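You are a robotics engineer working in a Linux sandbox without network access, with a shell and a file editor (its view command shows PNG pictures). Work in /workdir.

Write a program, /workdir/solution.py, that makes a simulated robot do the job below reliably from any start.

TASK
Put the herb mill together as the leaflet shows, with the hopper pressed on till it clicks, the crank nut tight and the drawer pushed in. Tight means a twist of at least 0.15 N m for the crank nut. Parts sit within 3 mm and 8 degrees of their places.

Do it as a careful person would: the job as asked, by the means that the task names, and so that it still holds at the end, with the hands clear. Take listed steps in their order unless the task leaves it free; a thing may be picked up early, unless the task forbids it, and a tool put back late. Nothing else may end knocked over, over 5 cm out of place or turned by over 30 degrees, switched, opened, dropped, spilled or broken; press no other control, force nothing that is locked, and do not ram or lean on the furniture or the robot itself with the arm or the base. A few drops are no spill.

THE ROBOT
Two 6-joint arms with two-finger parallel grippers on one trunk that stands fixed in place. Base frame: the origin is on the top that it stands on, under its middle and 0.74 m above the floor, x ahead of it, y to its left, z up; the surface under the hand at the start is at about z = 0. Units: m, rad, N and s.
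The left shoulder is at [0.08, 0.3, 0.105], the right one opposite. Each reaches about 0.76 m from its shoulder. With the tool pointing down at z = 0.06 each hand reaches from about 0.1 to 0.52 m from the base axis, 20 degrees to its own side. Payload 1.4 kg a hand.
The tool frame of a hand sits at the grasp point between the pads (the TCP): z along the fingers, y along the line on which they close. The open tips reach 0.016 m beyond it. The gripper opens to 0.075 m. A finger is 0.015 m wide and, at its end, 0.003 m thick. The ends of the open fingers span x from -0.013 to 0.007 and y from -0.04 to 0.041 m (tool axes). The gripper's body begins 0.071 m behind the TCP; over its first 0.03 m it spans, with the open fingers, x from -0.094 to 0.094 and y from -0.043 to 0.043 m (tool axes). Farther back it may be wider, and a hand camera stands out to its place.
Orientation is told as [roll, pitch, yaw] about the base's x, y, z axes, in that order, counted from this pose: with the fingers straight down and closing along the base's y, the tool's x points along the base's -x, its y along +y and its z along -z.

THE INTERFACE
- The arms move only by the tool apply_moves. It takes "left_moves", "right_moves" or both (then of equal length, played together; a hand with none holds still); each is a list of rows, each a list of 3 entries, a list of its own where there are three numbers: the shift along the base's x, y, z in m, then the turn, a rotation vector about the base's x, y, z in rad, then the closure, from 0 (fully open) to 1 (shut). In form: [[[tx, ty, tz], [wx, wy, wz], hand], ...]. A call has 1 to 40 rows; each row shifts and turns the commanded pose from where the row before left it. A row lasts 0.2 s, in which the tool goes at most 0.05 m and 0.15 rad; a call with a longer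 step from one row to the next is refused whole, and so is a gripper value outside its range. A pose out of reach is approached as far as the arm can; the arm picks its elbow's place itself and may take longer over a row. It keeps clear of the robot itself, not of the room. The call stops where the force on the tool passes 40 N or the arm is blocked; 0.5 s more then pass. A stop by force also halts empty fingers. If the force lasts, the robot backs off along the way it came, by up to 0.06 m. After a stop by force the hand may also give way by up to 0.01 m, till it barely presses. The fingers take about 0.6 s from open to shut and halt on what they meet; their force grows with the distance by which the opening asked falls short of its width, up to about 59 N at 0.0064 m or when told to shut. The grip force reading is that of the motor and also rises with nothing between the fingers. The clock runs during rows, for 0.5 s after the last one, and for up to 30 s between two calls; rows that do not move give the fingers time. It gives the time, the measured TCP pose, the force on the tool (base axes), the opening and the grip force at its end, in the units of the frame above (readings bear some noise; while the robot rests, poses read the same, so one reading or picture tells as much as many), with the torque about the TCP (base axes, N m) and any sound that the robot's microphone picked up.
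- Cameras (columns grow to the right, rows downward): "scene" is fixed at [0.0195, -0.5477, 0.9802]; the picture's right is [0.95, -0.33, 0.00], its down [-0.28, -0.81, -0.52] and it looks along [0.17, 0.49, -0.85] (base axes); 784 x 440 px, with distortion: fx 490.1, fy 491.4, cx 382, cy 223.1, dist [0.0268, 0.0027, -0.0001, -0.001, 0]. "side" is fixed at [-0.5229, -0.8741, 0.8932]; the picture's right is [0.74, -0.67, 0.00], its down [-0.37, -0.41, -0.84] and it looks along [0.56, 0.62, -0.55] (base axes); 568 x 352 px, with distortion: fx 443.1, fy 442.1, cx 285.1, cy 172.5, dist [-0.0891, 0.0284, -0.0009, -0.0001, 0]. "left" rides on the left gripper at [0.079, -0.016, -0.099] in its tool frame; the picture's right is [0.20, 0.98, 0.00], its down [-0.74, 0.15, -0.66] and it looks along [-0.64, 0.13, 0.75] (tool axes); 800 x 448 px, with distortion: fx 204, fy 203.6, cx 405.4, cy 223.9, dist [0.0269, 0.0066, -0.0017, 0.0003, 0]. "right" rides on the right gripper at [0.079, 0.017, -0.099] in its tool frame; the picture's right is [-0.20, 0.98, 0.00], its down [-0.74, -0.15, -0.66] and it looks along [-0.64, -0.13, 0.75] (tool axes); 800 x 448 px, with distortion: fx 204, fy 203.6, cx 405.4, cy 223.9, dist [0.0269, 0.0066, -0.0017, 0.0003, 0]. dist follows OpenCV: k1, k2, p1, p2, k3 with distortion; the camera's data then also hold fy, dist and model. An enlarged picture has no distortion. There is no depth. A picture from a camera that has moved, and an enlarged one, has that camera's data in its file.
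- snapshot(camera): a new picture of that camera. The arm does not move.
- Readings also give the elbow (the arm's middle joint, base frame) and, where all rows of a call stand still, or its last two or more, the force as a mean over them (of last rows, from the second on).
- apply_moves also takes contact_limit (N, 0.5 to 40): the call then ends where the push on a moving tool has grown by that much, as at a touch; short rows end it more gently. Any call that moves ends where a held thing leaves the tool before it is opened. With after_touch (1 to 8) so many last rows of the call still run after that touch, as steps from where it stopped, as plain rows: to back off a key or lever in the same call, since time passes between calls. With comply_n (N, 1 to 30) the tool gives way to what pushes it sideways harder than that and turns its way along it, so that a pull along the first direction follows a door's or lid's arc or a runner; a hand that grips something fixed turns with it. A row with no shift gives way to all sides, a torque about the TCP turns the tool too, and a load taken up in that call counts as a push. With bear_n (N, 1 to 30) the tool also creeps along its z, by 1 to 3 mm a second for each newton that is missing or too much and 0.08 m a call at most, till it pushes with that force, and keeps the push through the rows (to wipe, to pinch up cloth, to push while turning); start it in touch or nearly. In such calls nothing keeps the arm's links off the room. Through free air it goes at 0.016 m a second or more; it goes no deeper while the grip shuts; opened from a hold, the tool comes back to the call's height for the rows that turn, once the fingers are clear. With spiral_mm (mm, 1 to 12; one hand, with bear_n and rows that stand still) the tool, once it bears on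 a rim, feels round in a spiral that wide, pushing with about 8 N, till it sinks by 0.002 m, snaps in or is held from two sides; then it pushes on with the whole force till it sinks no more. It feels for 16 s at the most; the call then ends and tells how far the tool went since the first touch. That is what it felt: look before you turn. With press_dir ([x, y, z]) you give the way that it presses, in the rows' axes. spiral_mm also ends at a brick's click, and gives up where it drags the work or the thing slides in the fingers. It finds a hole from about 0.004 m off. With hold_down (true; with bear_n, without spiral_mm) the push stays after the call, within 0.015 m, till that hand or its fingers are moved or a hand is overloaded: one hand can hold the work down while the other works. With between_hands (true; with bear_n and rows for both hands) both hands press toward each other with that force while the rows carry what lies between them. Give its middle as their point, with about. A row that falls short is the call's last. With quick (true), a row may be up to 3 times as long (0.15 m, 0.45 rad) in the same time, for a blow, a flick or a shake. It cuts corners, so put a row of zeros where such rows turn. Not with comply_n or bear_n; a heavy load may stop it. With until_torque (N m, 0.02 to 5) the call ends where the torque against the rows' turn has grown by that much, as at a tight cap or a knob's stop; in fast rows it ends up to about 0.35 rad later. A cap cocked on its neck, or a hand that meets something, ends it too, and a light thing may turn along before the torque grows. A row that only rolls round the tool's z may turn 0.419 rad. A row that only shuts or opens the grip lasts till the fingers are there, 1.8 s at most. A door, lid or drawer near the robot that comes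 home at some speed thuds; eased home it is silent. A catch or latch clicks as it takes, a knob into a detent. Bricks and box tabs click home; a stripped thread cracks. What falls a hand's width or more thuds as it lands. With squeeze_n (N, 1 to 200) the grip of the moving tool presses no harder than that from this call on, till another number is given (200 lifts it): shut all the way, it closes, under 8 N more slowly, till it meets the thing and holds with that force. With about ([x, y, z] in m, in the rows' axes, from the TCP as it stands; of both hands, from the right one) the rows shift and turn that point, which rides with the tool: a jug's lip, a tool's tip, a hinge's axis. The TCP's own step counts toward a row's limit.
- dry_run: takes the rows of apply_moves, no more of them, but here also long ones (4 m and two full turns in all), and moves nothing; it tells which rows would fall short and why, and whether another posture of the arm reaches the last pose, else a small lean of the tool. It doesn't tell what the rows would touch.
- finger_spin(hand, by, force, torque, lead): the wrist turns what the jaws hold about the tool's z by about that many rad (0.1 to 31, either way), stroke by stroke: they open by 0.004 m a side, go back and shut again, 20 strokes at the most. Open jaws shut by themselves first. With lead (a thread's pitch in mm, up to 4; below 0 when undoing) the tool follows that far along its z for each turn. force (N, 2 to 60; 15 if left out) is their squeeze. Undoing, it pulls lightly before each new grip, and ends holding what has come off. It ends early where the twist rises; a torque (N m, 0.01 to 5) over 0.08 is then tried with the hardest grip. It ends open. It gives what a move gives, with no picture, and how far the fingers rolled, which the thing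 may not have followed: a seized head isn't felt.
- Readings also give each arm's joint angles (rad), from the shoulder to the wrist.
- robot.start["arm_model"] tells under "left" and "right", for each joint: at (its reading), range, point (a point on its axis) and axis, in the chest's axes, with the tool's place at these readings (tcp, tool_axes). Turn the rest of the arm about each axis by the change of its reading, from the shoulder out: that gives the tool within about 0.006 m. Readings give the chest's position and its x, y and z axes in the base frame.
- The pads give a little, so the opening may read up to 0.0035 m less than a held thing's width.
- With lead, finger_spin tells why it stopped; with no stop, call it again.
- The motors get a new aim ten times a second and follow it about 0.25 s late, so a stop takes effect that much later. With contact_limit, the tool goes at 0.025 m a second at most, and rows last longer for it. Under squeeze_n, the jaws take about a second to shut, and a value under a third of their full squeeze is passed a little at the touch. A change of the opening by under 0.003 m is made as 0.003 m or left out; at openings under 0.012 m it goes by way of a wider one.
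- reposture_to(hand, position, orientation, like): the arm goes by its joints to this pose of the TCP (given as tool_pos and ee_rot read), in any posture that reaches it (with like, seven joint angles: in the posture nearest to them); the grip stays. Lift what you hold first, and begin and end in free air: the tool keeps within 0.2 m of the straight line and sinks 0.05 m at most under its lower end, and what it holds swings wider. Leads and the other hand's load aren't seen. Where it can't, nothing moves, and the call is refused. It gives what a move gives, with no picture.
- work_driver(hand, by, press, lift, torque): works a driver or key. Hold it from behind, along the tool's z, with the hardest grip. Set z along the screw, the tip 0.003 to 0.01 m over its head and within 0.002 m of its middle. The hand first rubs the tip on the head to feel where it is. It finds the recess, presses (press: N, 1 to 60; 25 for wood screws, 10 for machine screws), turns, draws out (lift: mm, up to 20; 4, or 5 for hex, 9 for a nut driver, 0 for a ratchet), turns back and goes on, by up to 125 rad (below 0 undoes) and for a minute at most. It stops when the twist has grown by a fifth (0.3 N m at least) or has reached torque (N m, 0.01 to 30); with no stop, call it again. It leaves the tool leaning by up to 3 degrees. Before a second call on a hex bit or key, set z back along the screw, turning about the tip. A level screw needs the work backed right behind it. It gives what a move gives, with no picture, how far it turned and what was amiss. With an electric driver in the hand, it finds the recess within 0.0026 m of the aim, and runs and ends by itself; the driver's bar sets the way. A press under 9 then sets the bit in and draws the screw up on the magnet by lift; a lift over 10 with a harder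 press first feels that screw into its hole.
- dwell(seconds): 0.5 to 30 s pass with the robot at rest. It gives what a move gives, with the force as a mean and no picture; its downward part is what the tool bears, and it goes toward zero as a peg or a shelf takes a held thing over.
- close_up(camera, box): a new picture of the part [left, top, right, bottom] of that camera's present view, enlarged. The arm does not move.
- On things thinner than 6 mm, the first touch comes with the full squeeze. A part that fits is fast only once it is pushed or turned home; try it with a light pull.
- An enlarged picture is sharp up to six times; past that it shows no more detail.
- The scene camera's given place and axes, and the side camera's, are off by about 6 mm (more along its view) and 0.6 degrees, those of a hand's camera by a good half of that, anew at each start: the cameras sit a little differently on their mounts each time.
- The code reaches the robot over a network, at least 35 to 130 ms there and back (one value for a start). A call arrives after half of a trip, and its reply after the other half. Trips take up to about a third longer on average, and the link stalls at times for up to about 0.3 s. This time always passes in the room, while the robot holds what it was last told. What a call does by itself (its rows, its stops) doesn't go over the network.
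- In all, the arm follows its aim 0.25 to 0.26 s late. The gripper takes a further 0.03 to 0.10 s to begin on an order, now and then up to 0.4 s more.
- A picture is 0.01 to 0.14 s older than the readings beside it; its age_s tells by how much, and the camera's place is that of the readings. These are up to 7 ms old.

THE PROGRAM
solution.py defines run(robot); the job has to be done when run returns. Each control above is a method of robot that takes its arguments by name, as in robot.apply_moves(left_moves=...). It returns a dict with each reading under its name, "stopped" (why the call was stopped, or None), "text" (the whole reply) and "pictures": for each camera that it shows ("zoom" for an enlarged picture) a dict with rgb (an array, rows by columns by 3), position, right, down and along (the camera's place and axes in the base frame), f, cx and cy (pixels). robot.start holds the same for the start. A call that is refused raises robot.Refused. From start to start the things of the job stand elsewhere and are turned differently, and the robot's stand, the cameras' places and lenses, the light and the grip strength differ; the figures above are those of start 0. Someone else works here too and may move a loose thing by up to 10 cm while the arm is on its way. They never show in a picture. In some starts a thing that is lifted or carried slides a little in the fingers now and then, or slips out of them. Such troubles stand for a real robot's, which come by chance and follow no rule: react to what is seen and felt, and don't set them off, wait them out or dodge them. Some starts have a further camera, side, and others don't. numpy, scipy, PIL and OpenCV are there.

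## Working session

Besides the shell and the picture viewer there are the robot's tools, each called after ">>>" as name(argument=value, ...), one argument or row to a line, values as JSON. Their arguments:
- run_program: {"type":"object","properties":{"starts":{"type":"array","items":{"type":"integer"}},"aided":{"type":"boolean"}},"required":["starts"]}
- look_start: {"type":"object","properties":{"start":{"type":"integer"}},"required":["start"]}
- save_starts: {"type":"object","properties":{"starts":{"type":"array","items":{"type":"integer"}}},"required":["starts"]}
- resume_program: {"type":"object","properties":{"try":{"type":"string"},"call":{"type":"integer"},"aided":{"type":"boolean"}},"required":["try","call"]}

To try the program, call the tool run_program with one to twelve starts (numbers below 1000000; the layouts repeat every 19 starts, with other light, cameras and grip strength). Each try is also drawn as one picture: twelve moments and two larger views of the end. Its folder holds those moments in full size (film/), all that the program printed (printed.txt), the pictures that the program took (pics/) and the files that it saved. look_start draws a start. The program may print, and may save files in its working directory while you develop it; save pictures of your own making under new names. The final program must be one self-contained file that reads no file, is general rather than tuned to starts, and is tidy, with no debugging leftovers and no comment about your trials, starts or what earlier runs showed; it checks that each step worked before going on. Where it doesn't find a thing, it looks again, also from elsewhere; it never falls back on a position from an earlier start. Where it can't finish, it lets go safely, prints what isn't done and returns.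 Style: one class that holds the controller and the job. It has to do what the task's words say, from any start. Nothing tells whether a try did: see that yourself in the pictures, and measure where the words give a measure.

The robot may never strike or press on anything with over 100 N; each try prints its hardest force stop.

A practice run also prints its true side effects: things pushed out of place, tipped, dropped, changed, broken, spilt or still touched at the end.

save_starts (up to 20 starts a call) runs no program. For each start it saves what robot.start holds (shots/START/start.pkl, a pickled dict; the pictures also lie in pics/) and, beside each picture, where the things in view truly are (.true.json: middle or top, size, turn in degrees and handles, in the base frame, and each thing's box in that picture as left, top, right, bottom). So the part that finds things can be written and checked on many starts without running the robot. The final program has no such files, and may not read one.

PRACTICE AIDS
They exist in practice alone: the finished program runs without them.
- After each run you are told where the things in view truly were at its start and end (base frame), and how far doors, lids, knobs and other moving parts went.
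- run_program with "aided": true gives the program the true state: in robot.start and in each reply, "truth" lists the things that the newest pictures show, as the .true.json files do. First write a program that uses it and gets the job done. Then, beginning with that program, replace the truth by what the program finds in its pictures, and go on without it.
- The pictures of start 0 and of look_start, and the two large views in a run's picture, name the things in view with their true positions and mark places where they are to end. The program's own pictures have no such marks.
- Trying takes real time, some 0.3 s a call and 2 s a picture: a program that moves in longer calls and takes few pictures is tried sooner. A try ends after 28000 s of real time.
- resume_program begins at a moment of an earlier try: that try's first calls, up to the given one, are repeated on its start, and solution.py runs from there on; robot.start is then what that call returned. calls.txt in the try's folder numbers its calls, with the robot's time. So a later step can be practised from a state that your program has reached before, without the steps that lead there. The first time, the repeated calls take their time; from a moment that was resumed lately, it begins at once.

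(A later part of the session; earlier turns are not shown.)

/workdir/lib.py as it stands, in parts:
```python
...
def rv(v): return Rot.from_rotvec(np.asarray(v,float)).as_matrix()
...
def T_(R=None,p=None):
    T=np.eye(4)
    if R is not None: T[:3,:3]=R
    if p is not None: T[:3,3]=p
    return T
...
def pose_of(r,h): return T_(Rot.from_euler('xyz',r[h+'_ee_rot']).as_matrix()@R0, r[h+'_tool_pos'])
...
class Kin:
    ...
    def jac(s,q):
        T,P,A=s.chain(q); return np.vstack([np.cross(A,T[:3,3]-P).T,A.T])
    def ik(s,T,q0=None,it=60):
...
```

View /workdir/v/a1.png

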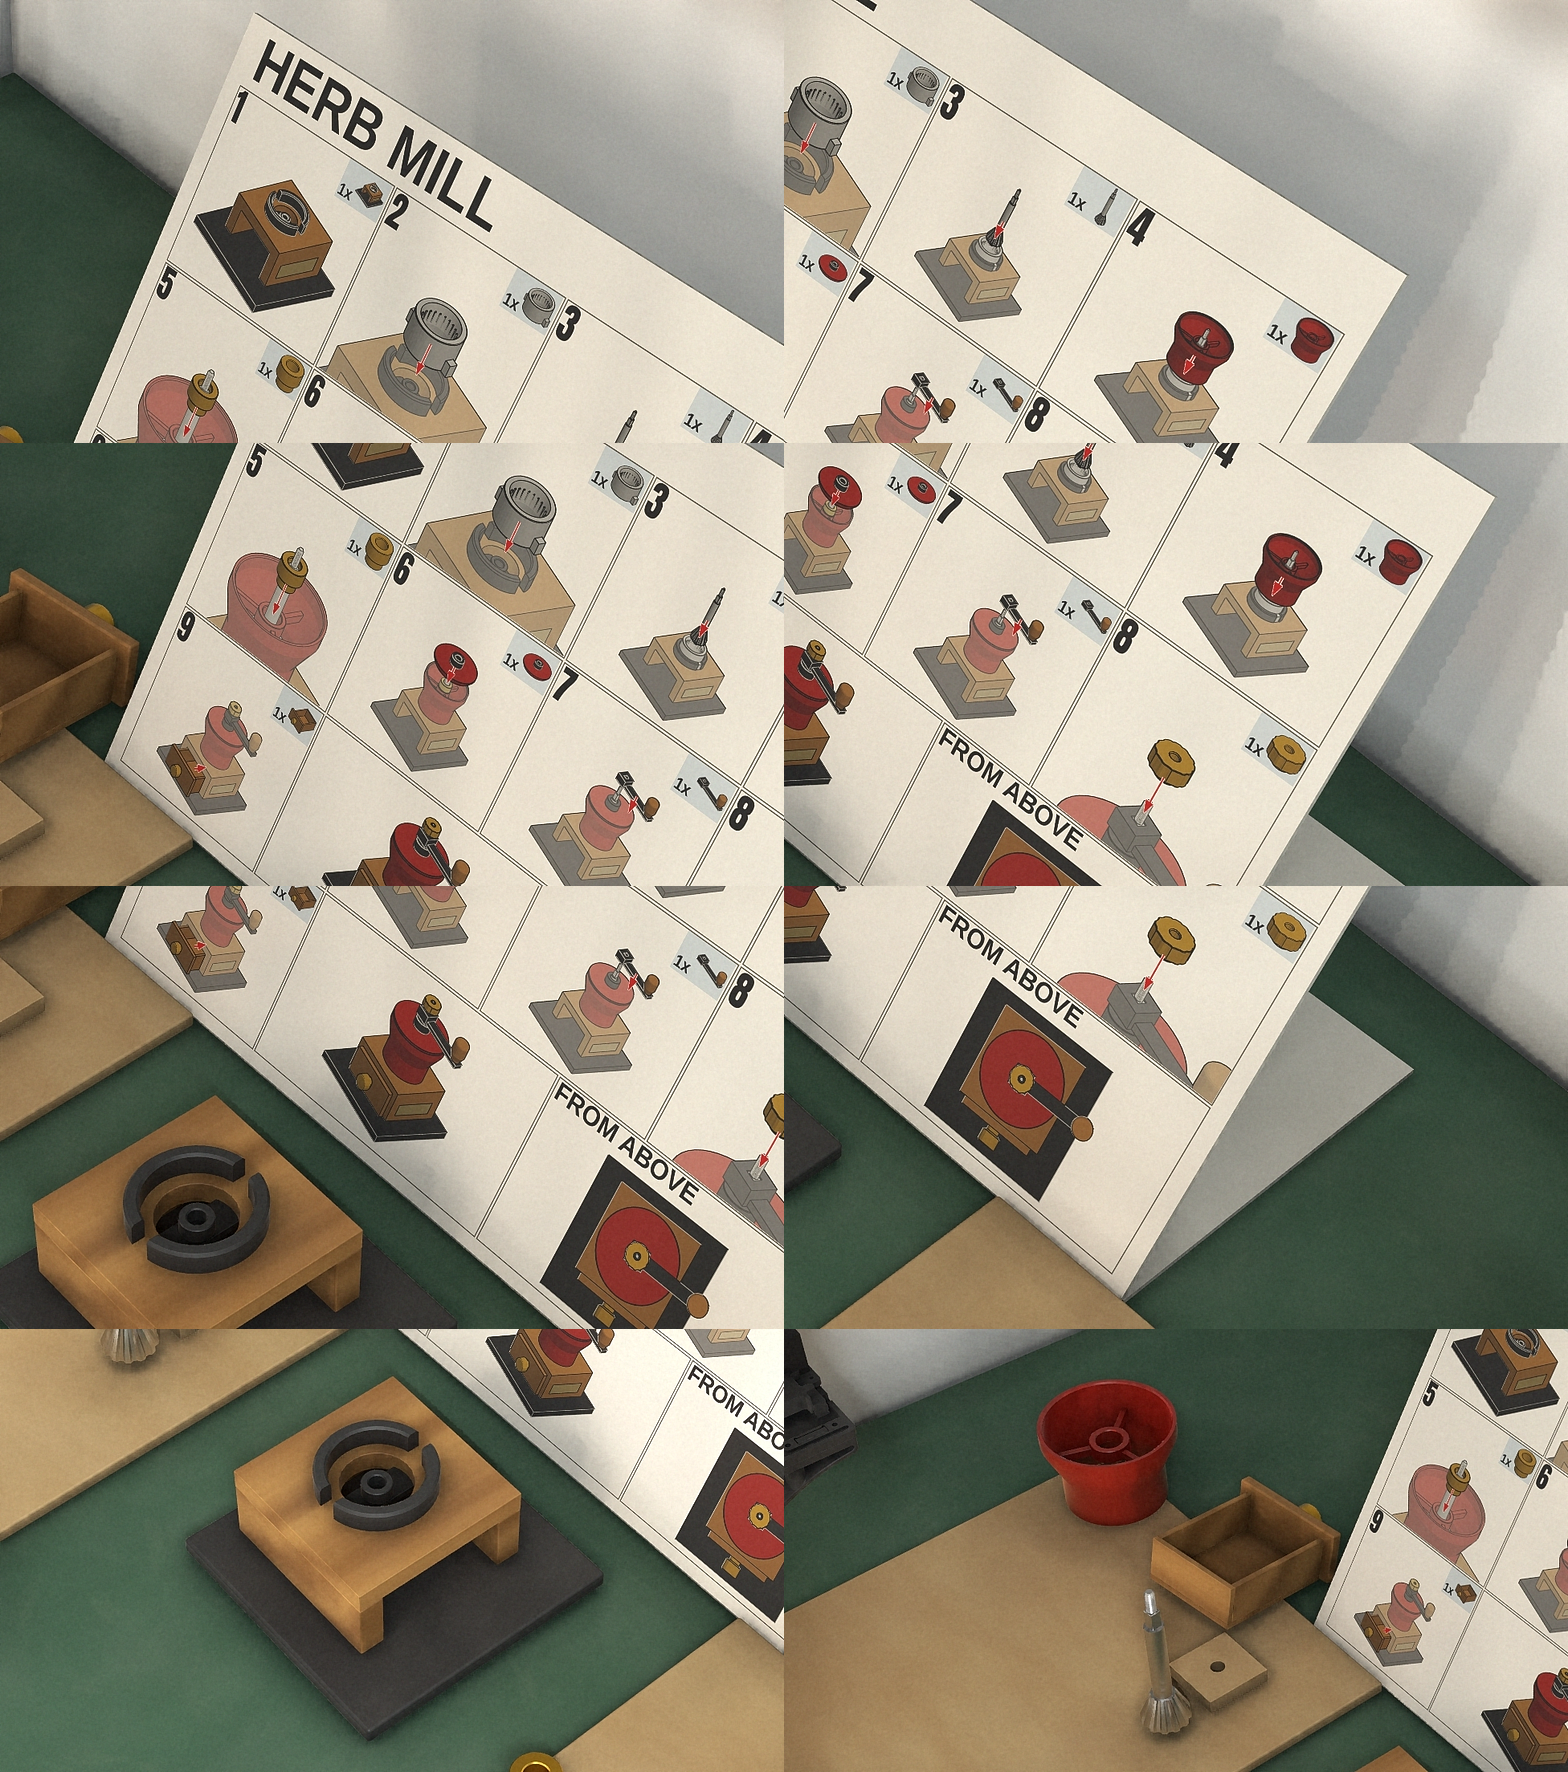

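View /workdir/v/a2.png

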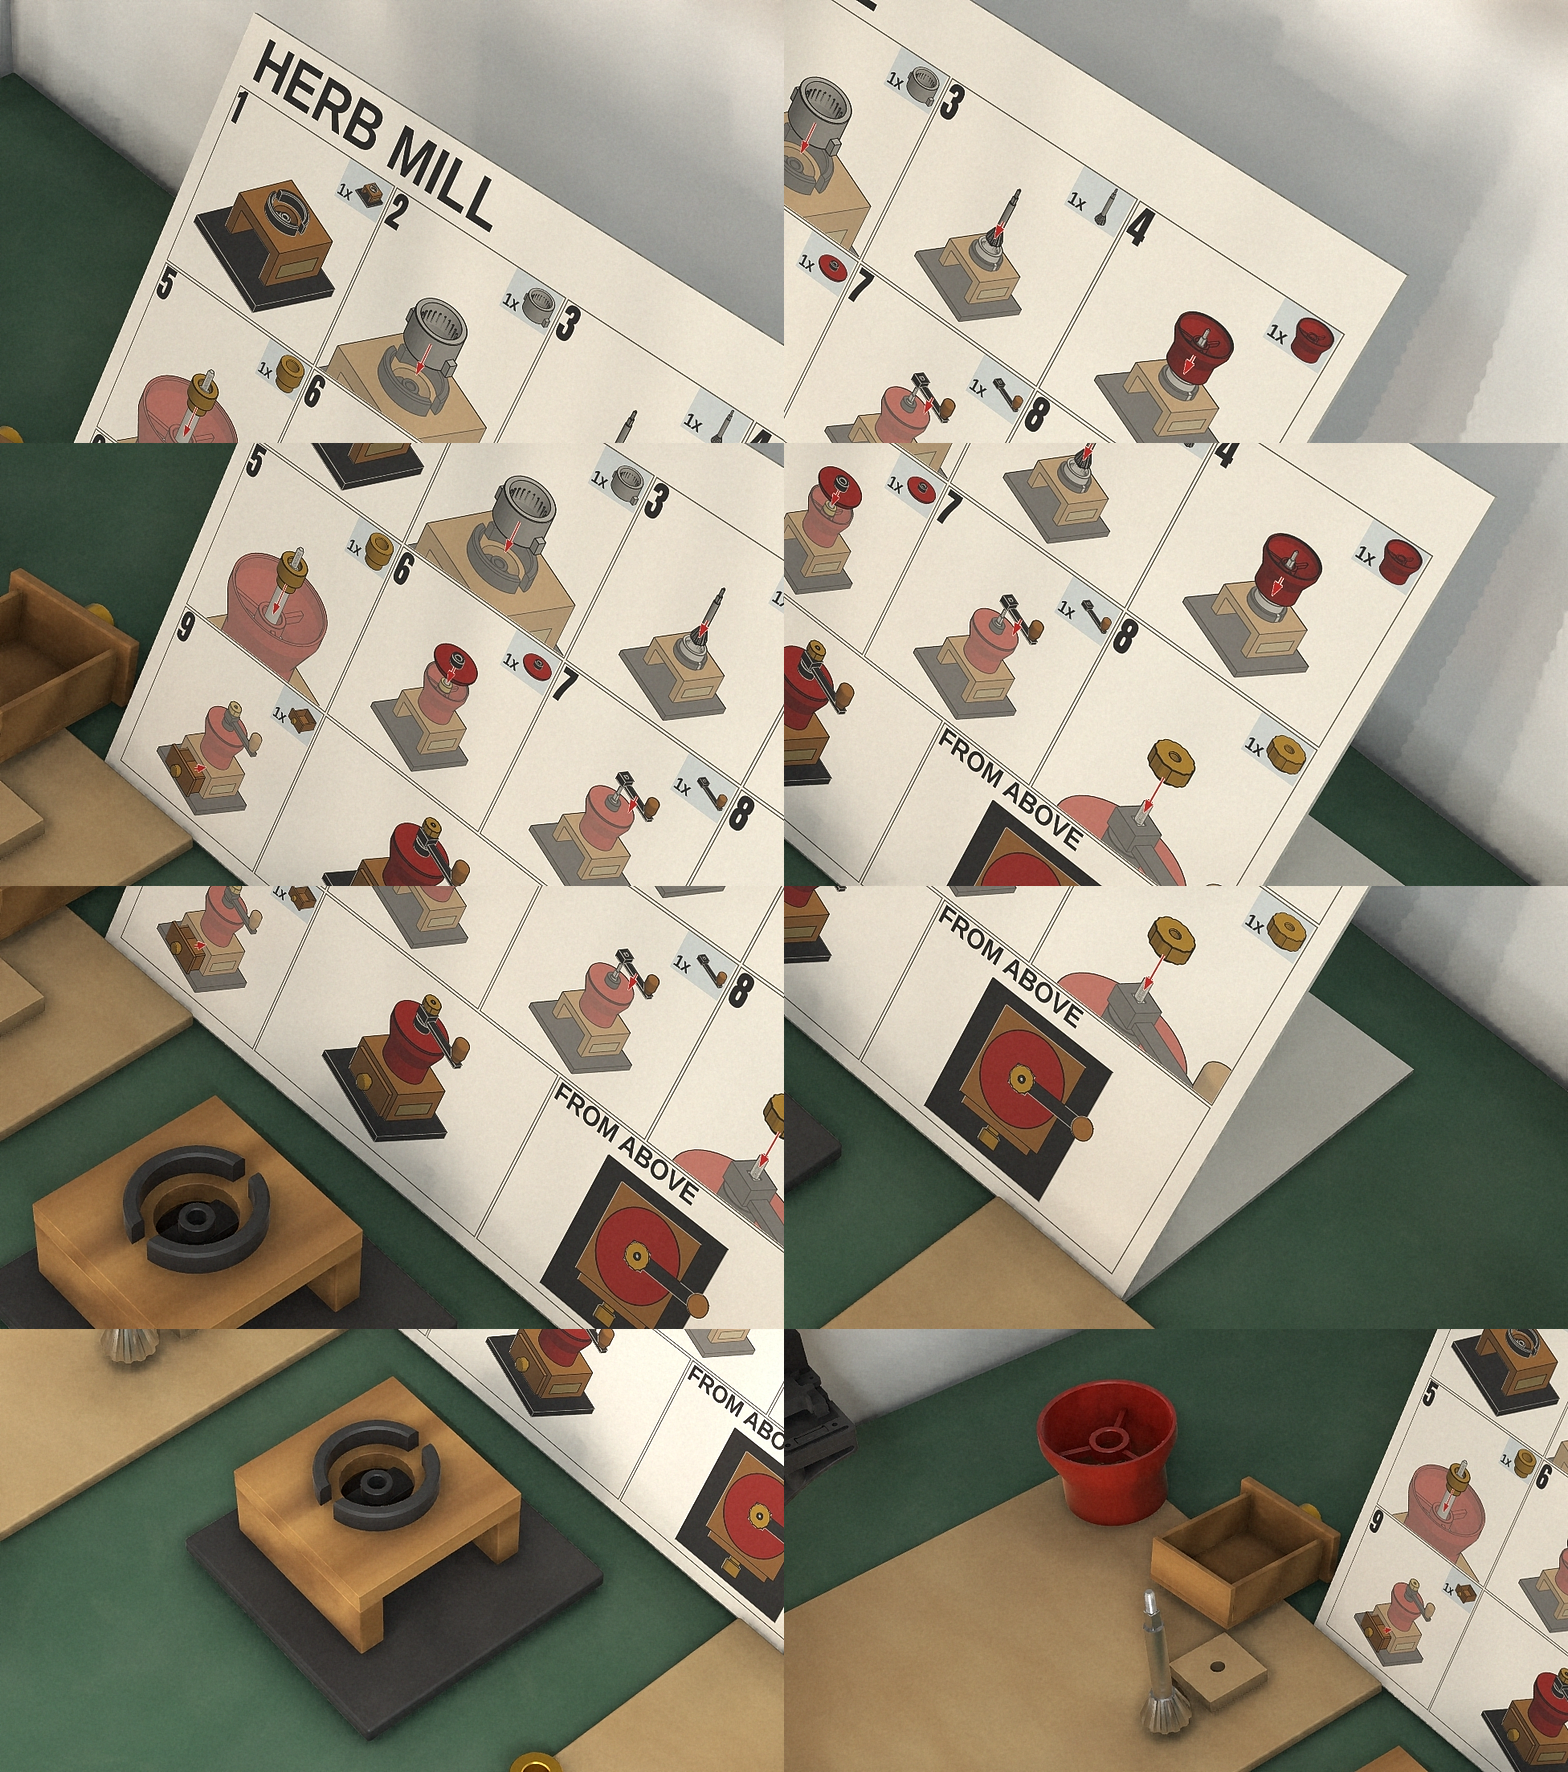

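View /workdir/v/a.png

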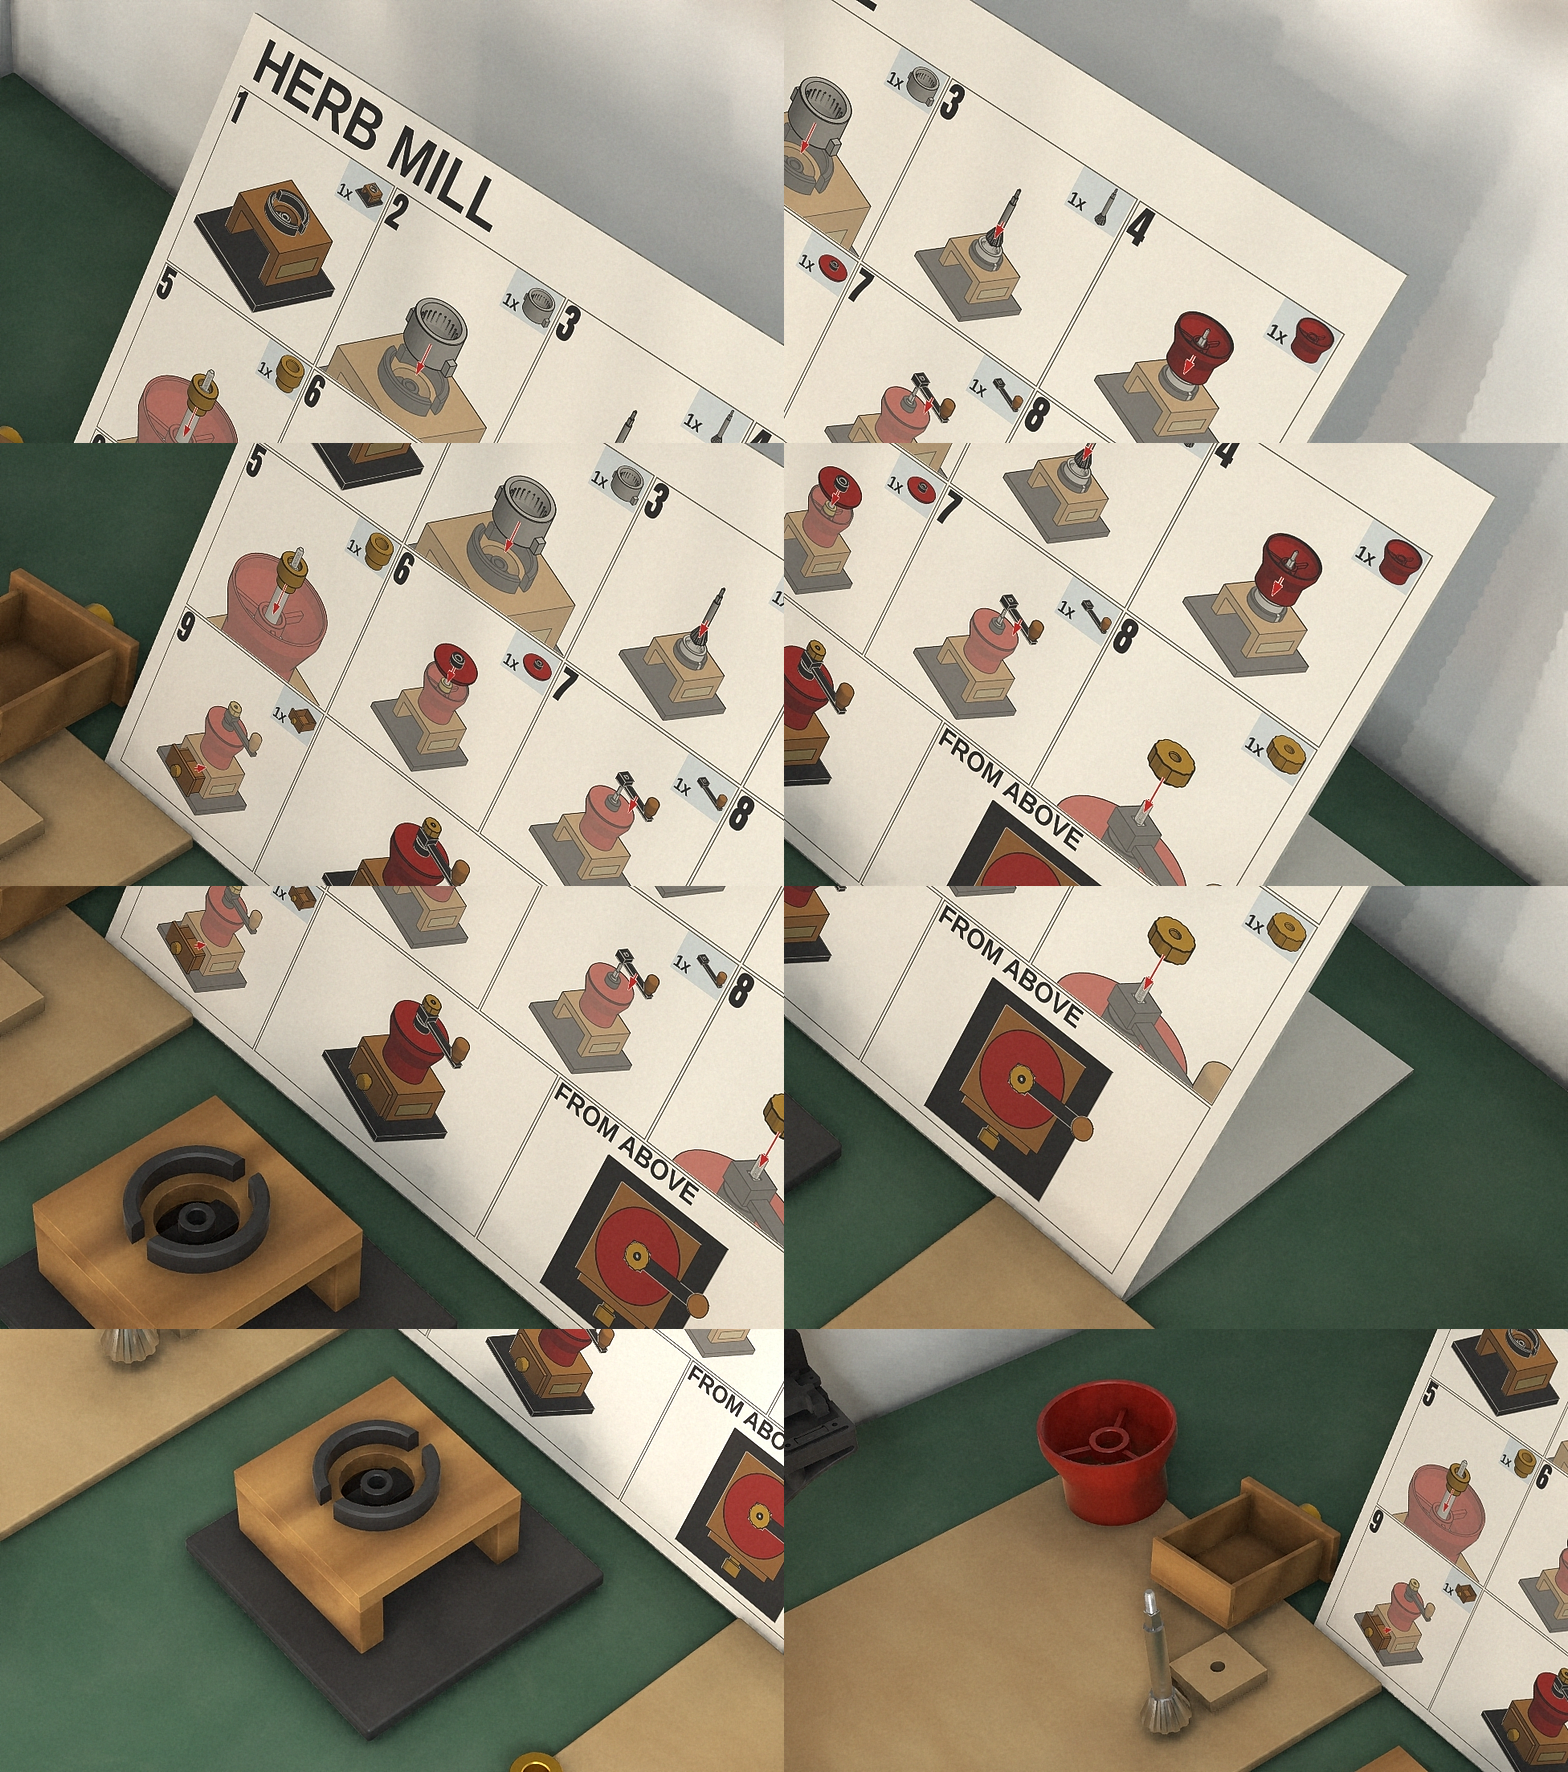

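```bash
cd /workdir; cat > mont.py <<'EOF'
import sys,cv2,numpy as np,glob,os
# usage: mont.py rundir cols width idx...   (idx: n-th picture after the start ones, or a glob in the run folder)
if os.path.exists('v/a.png'): os.remove('v/a.png')
d=sorted(glob.glob('runs/'+sys.argv[1]+'*'))[0]; cols=int(sys.argv[2]); w=int(sys.argv[3]); ims=[]
allp=sorted([f for f in glob.glob(f'{d}/pics/*.png') if not os.path.basename(f).startswith('000')],key=lambda f:int(os.path.basename(f).split('_')[0]))
for k in sys.argv[4:]:
    for f in ([allp[int(k)-1]] if k.isdigit() else sorted(glob.glob(f'{d}/{k}'))):
        im=cv2.imread(f); im=cv2.resize(im,(w,int(w*0.56)),interpolation=cv2.INTER_AREA); cv2.putText(im,k if k.isdigit() else os.path.basename(f)[:-4],(4,18),0,0.6,(0,255,255),2); ims.append(im)
while len(ims)%cols: ims.append(ims[0]*0)
cv2.imwrite('v/a.png',np.vstack([np.hstack(ims[i:i+cols]) for i in range(0,len(ims),cols)]))
EOF
rm v/a1.png v/a2.png; python3 mont.py 004 2 700 1 2 3 4 5 6 7 8; cp v/a.png v/a1.png;  python3 mont.py 004 2 700 9 10 11 12 13 21 14 15; cp v/a.png v/a2.png; python3 mont.py 004 2 700 16 17 18 19 20
```

```text
(no output)
```

View /workdir/v/a1.png

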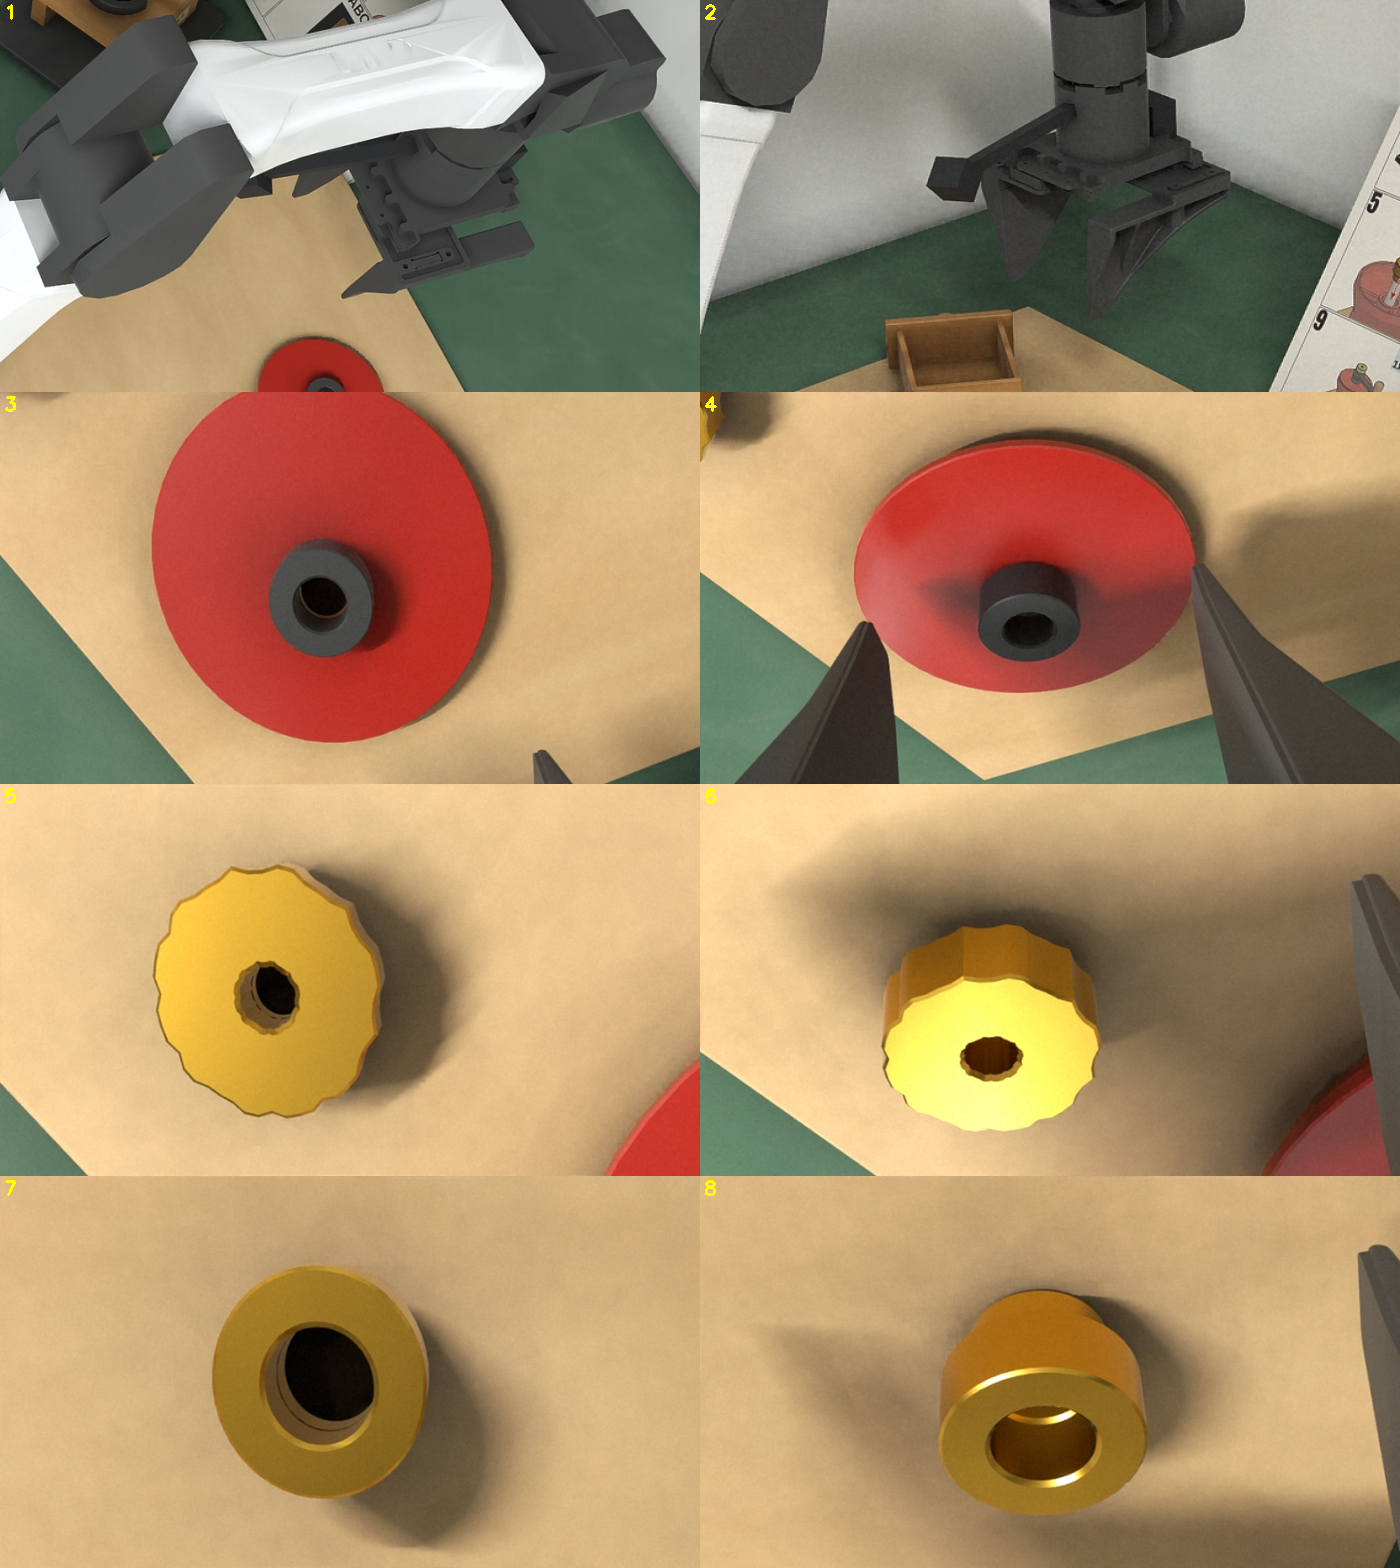

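View /workdir/v/a2.png

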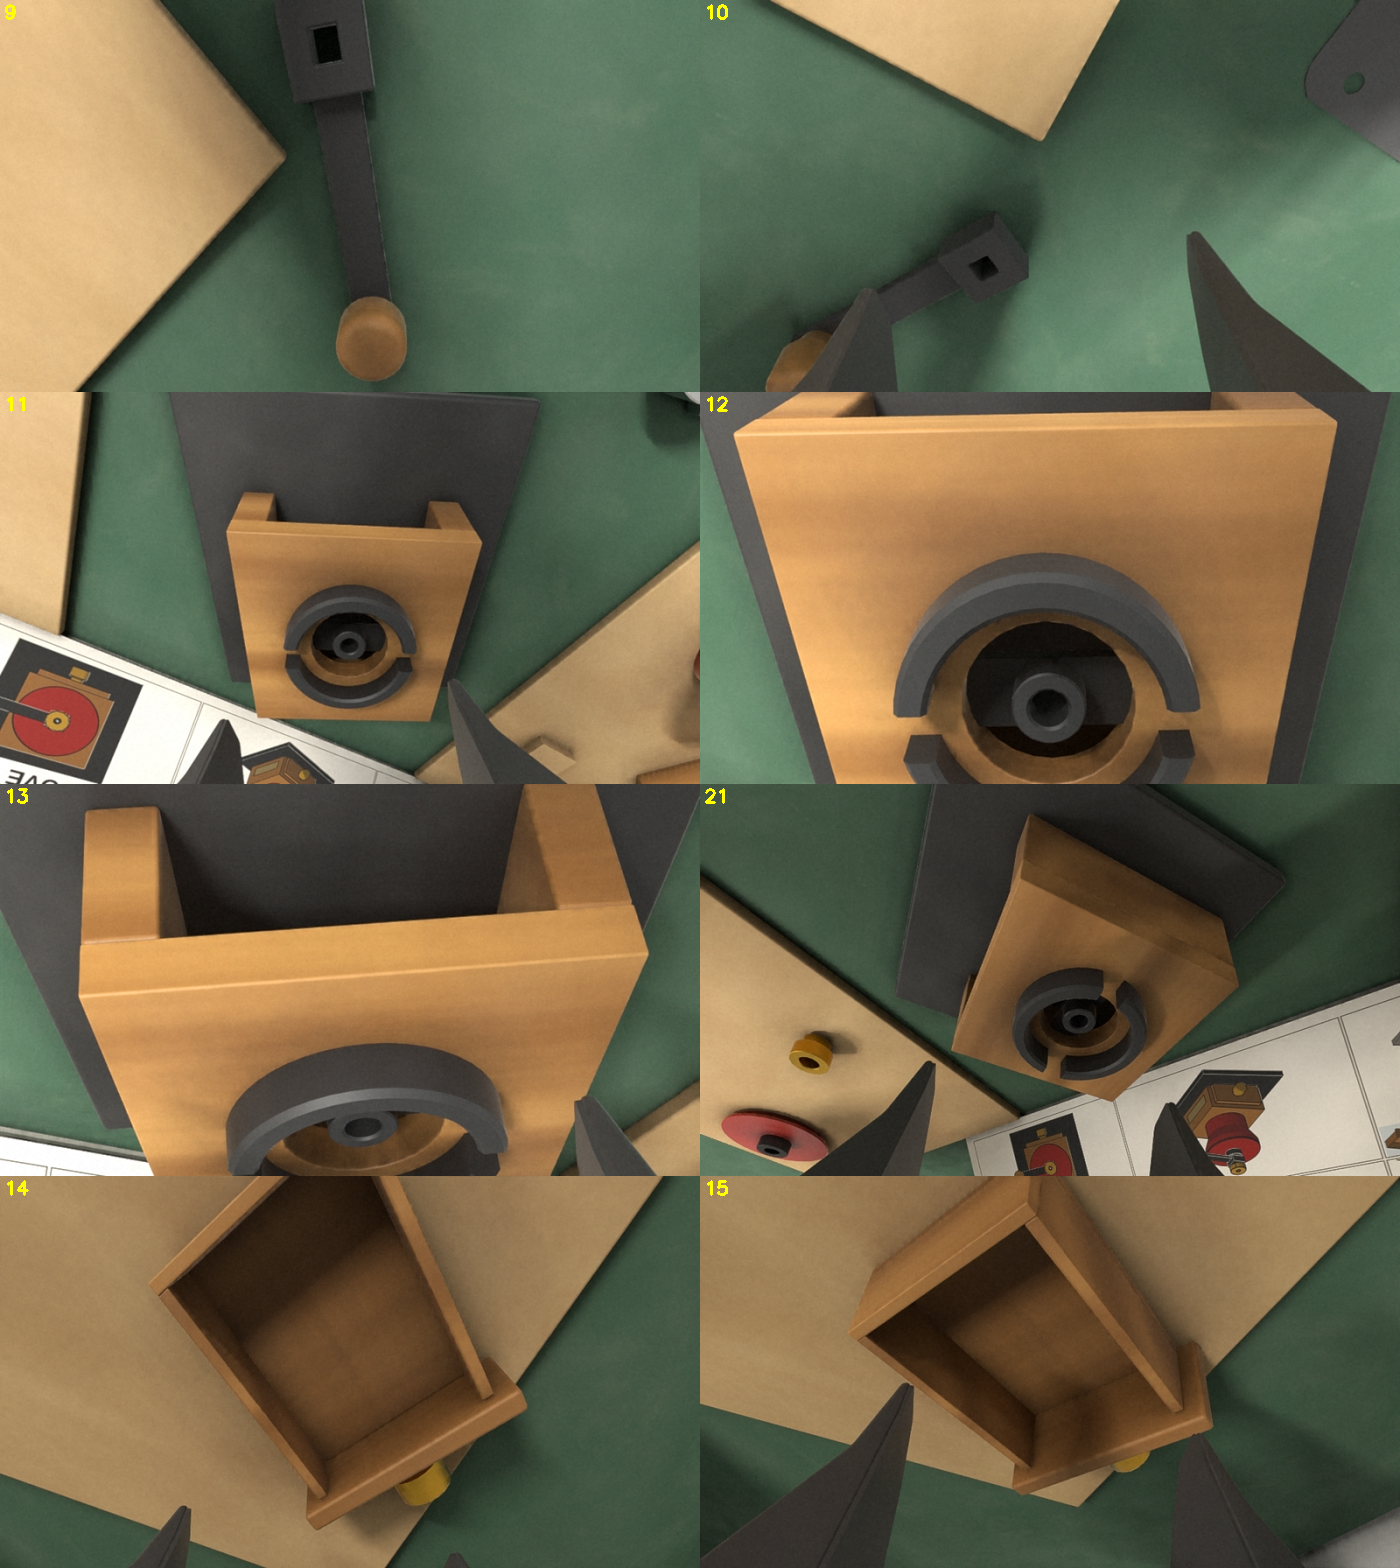

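View /workdir/v/a.png

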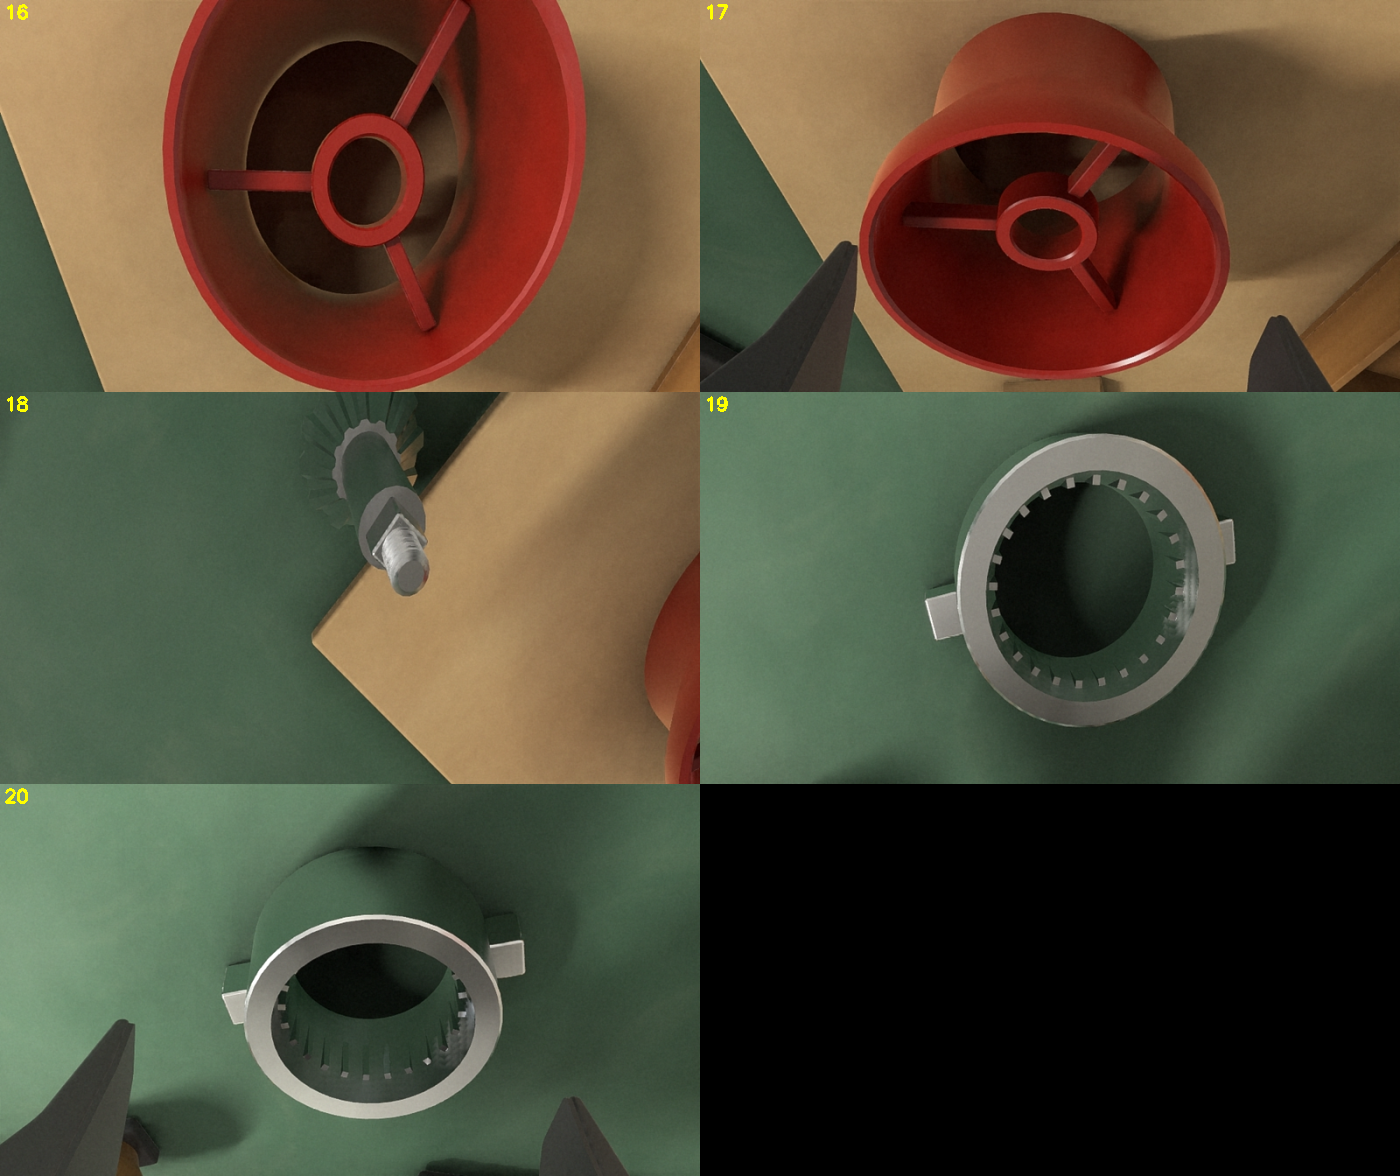

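```bash
cd /workdir
python3 - <<'EOF'
from lib import *
st=pickle.load(open('shots/0/start.pkl','rb'))
log=pickle.load(open('runs/004_start0/log.pkl','rb'))
for h in ('right',):
    K=Kin(st,h); C=pose_of(st,h)
    for e in log:
        if e[0]!=h: continue
        for d,w,g in e[1]: C=T_(rv(w)@C[:3,:3],C[:3,3]+d)
        r=e[3]; M=pose_of(r,h); q=np.array(r[h+'_joint angles'])[J]
        qc,m=K.ik(C,q); qm,_=K.ik(M,q)
        F=np.r_[r[h+'_ft_force'],r[h+'_moment']]
        print(np.round((qc-qm)*1000).astype(int),np.round((qm-q)*1000).astype(int),np.round(K.jac(q).T@F,2),[k[:25] for k in r if 'reach' in k])
EOF
```

```text
[ -4  12   2 -22   6  -8] [-1  0  0  1  0 -1] [-0.04  0.31  1.29  1.14 -0.09  0.06] []
[ -6 -29  24 -30   6 -10] [ 1 -1  1 -2  0 -2] [ 0.22 -0.51 -1.68 -1.09 -0.19  0.08] []
[ -7  18 -22  26   6  -8] [ 2 -1  1 -1  0  1] [ 0.07  0.9   1.94  1.08 -0.1   0.06] []
[ -6 -17  14 -21   5  -4] [-1  0  0  0 -1 -1] [ 0.07 -0.4  -1.33 -0.78 -0.1   0.04] []
[ -8 -12 -16  40   5  -8] [-1  1  0  0 -1  1] [ 0.29  0.36  0.67  0.19 -0.22  0.06] []
[  6  22 -25  21  10   2] [1 1 0 0 0 0] [ 0.27  0.62  1.78  1.2  -0.13  0.05] []
[  3 -22  17 -24   8  -3] [ 0 -1  2 -1  1  0] [-0.2  -0.14 -1.07 -0.82  0.09 -0.03] []
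[  3 -13 -16  35   8  -3] [-1  1  0  0 -1 -1] [-0.01  0.33  0.44  0.05 -0.04  0.03] []
[  1  14 -22  16   8  -6] [ 0  1  0  1  0 -1] [-0.07  0.4   1.24  0.64  0.03 -0.06] []
[  9 -10  15 -12  10 -23] [ 1 -1  1 -2  0  1] [-0.21 -0.29 -1.02 -0.57  0.3  -0.13] []
[ 10  -2 -22  38   8  -7] [ 2 -1  2 -1  2  0] [-0.08  0.33  0.5  -0.03 -0.1   0.03] []
[ -2  19 -18  12  -9  26] [ 0 -2  2 -1 -1 -2] [ 0.29  0.92  1.97  1.53 -0.09 -0.  ] []
[ -1  45 -63  36 -11  10] [ 0 -2  4 -2  0  0] [-0.09  1.19  2.18  2.01  0.11 -0.11] []
[ -2 -22  18 -27 -11  -8] [ 0  0  0 -1 -2 -1] [ 0.24 -0.54 -1.72 -1.16 -0.1   0.05] []
[ -7  15 -22  12 -13  -9] [ 0 -1  2  0  0  0] [0.04 0.33 1.23 0.76 0.02 0.04] []
[ -3  15 -20  10 -13  -6] [-1  1  1  0  0  1] [ 0.13  0.48  1.24  0.65 -0.03  0.01] []
[ -4  16 -24   9 -13  -5] [ 2  1 -1  1  0  2] [-0.11  0.51  1.69  0.99  0.13 -0.05] []
[ -2  16 -23  11 -12  -2] [0 1 0 0 0 1] [0.   0.23 1.36 0.99 0.05 0.01] []
[  1  15 -21  11 -12   1] [ 0  1  1 -2  0  1] [ 0.09  0.57  1.78  1.04 -0.04 -0.04] []
[  2  17 -25  12 -12   2] [ 1 -1  4 -3  0  2] [-0.11  0.3   1.5   1.06  0.11 -0.05] []
[  0  10 -16  11 -12   0] [ 1 -1  3 -3  0  2] [ 0.03  0.5   1.25  0.64  0.07 -0.02] []
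[ -1   2  -6   9 -12  -3] [ 2  0  1 -1  0  1] [-0.04  0.1   0.58  0.42  0.06  0.  ] []
[ -3  -5   2   8 -12  -4] [ 1  0  1 -1  0  0] [ 0.16 -0.07  0.06  0.11 -0.1   0.05] []
[ -4 -11   9   8 -13  -7] [ 0  1  2 -2  0  1] [ 0.16 -0.2  -1.04 -0.78 -0.07  0.05] []
[ -5 -18  17   5 -13  -8] [ 1  0 -1  0  0  0] [ 0.14 -0.33 -1.22 -0.83 -0.05  0.04] []
[ -1 -20  17   6 -12  -2] [ 0  0  1 -1  0 -1] [-0.12 -0.29 -1.51 -1.11  0.1  -0.01] []
[  2 -23  15   5 -12   2] [ 1  0  1 -1  0  2] [ 0.18 -0.26 -1.09 -0.79 -0.02 -0.04] []
[  5 -20  14   5 -12   7] [ 0 -1  2 -1  0  1] [-0.24 -0.04 -1.1  -0.98  0.19 -0.09] []
[  8 -20  13   5 -10  12] [ 1  0  0 -1 -2 -1] [-0.39 -0.45 -1.33 -0.79  0.33 -0.14] []
[  8 -23  15   5 -10   9] [ 0  0  1 -2 -2  0] [-0.25 -0.24 -1.41 -1.13  0.22 -0.1 ] []
[  0 -19  11   6 -10   2] [-1  0  2 -2 -2  0] [-0.08 -0.49 -1.69 -1.11  0.05  0.02] []
[ -2 -16   8   6 -10  -4] [ 2 -1  2 -1 -2  1] [-0.03 -0.1  -1.27 -1.1   0.02  0.01] []
[ -7 -13   5   6 -11  -8] [ 0 -1  1 -1 -2 -1] [ 0.04 -0.09 -0.9  -0.79  0.    0.04] []
[ -9 -10   1   7 -11 -14] [-1 -1  2 -2 -2  1] [ 0.41  0.07 -0.22 -0.29 -0.23  0.1 ] []
[ -8  -8  -2   7 -11 -13] [ 1 -1  1 -2 -2 -1] [-0.03  0.05 -0.35 -0.37 -0.02  0.09] []
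[ -8  -8  -9  13 -11 -13] [ 0  0  1 -1 -2  0] [ 0.13  0.09 -0.17 -0.29 -0.09  0.06] []
[ -7  -8 -16  13 -11 -10] [ 0  0  0 -1 -2 -2] [ 0.12  0.53  0.76  0.13 -0.1   0.1 ] []
[ -8  -8 -22  13 -11 -11] [ 1 -1  0 -1 -2 -1] [ 0.26  0.55  0.91  0.24 -0.15  0.07] []
[ -7  -9 -20  14 -11 -12] [ 0  1  0  0 -2 -1] [-0.08  0.37  0.81  0.33  0.06  0.01] []
[ -7  -6 -27  16 -11 -12] [-1 -2  2 -1 -2 -1] [-0.05  0.55  1.39  0.7  -0.01  0.05] []
[ -7  -8 -13   5 -11 -12] [ 0  0  0 -1  0  1] [ 0.06  0.38  0.44 -0.01 -0.04  0.08] []
[ -7  -9  -5  -2 -11 -12] [-1  0  0  0  0  1] [ 0.17  0.3   0.04 -0.29 -0.09  0.06] []
[ -7  -9   4 -10 -11 -12] [-1  1 -1  2  0  1] [ 0.29 -0.15 -0.63 -0.42 -0.2   0.07] []
[ -7  -8  10 -11 -11 -12] [ 0  0  1 -1  0  1] [ 0.04 -0.12 -0.8  -0.55  0.02  0.03] []
[ -7  -7  13 -10 -11 -12] [-1  0  2 -2  0  1] [ 0.07 -0.43 -1.27 -0.69 -0.01  0.02] []
```

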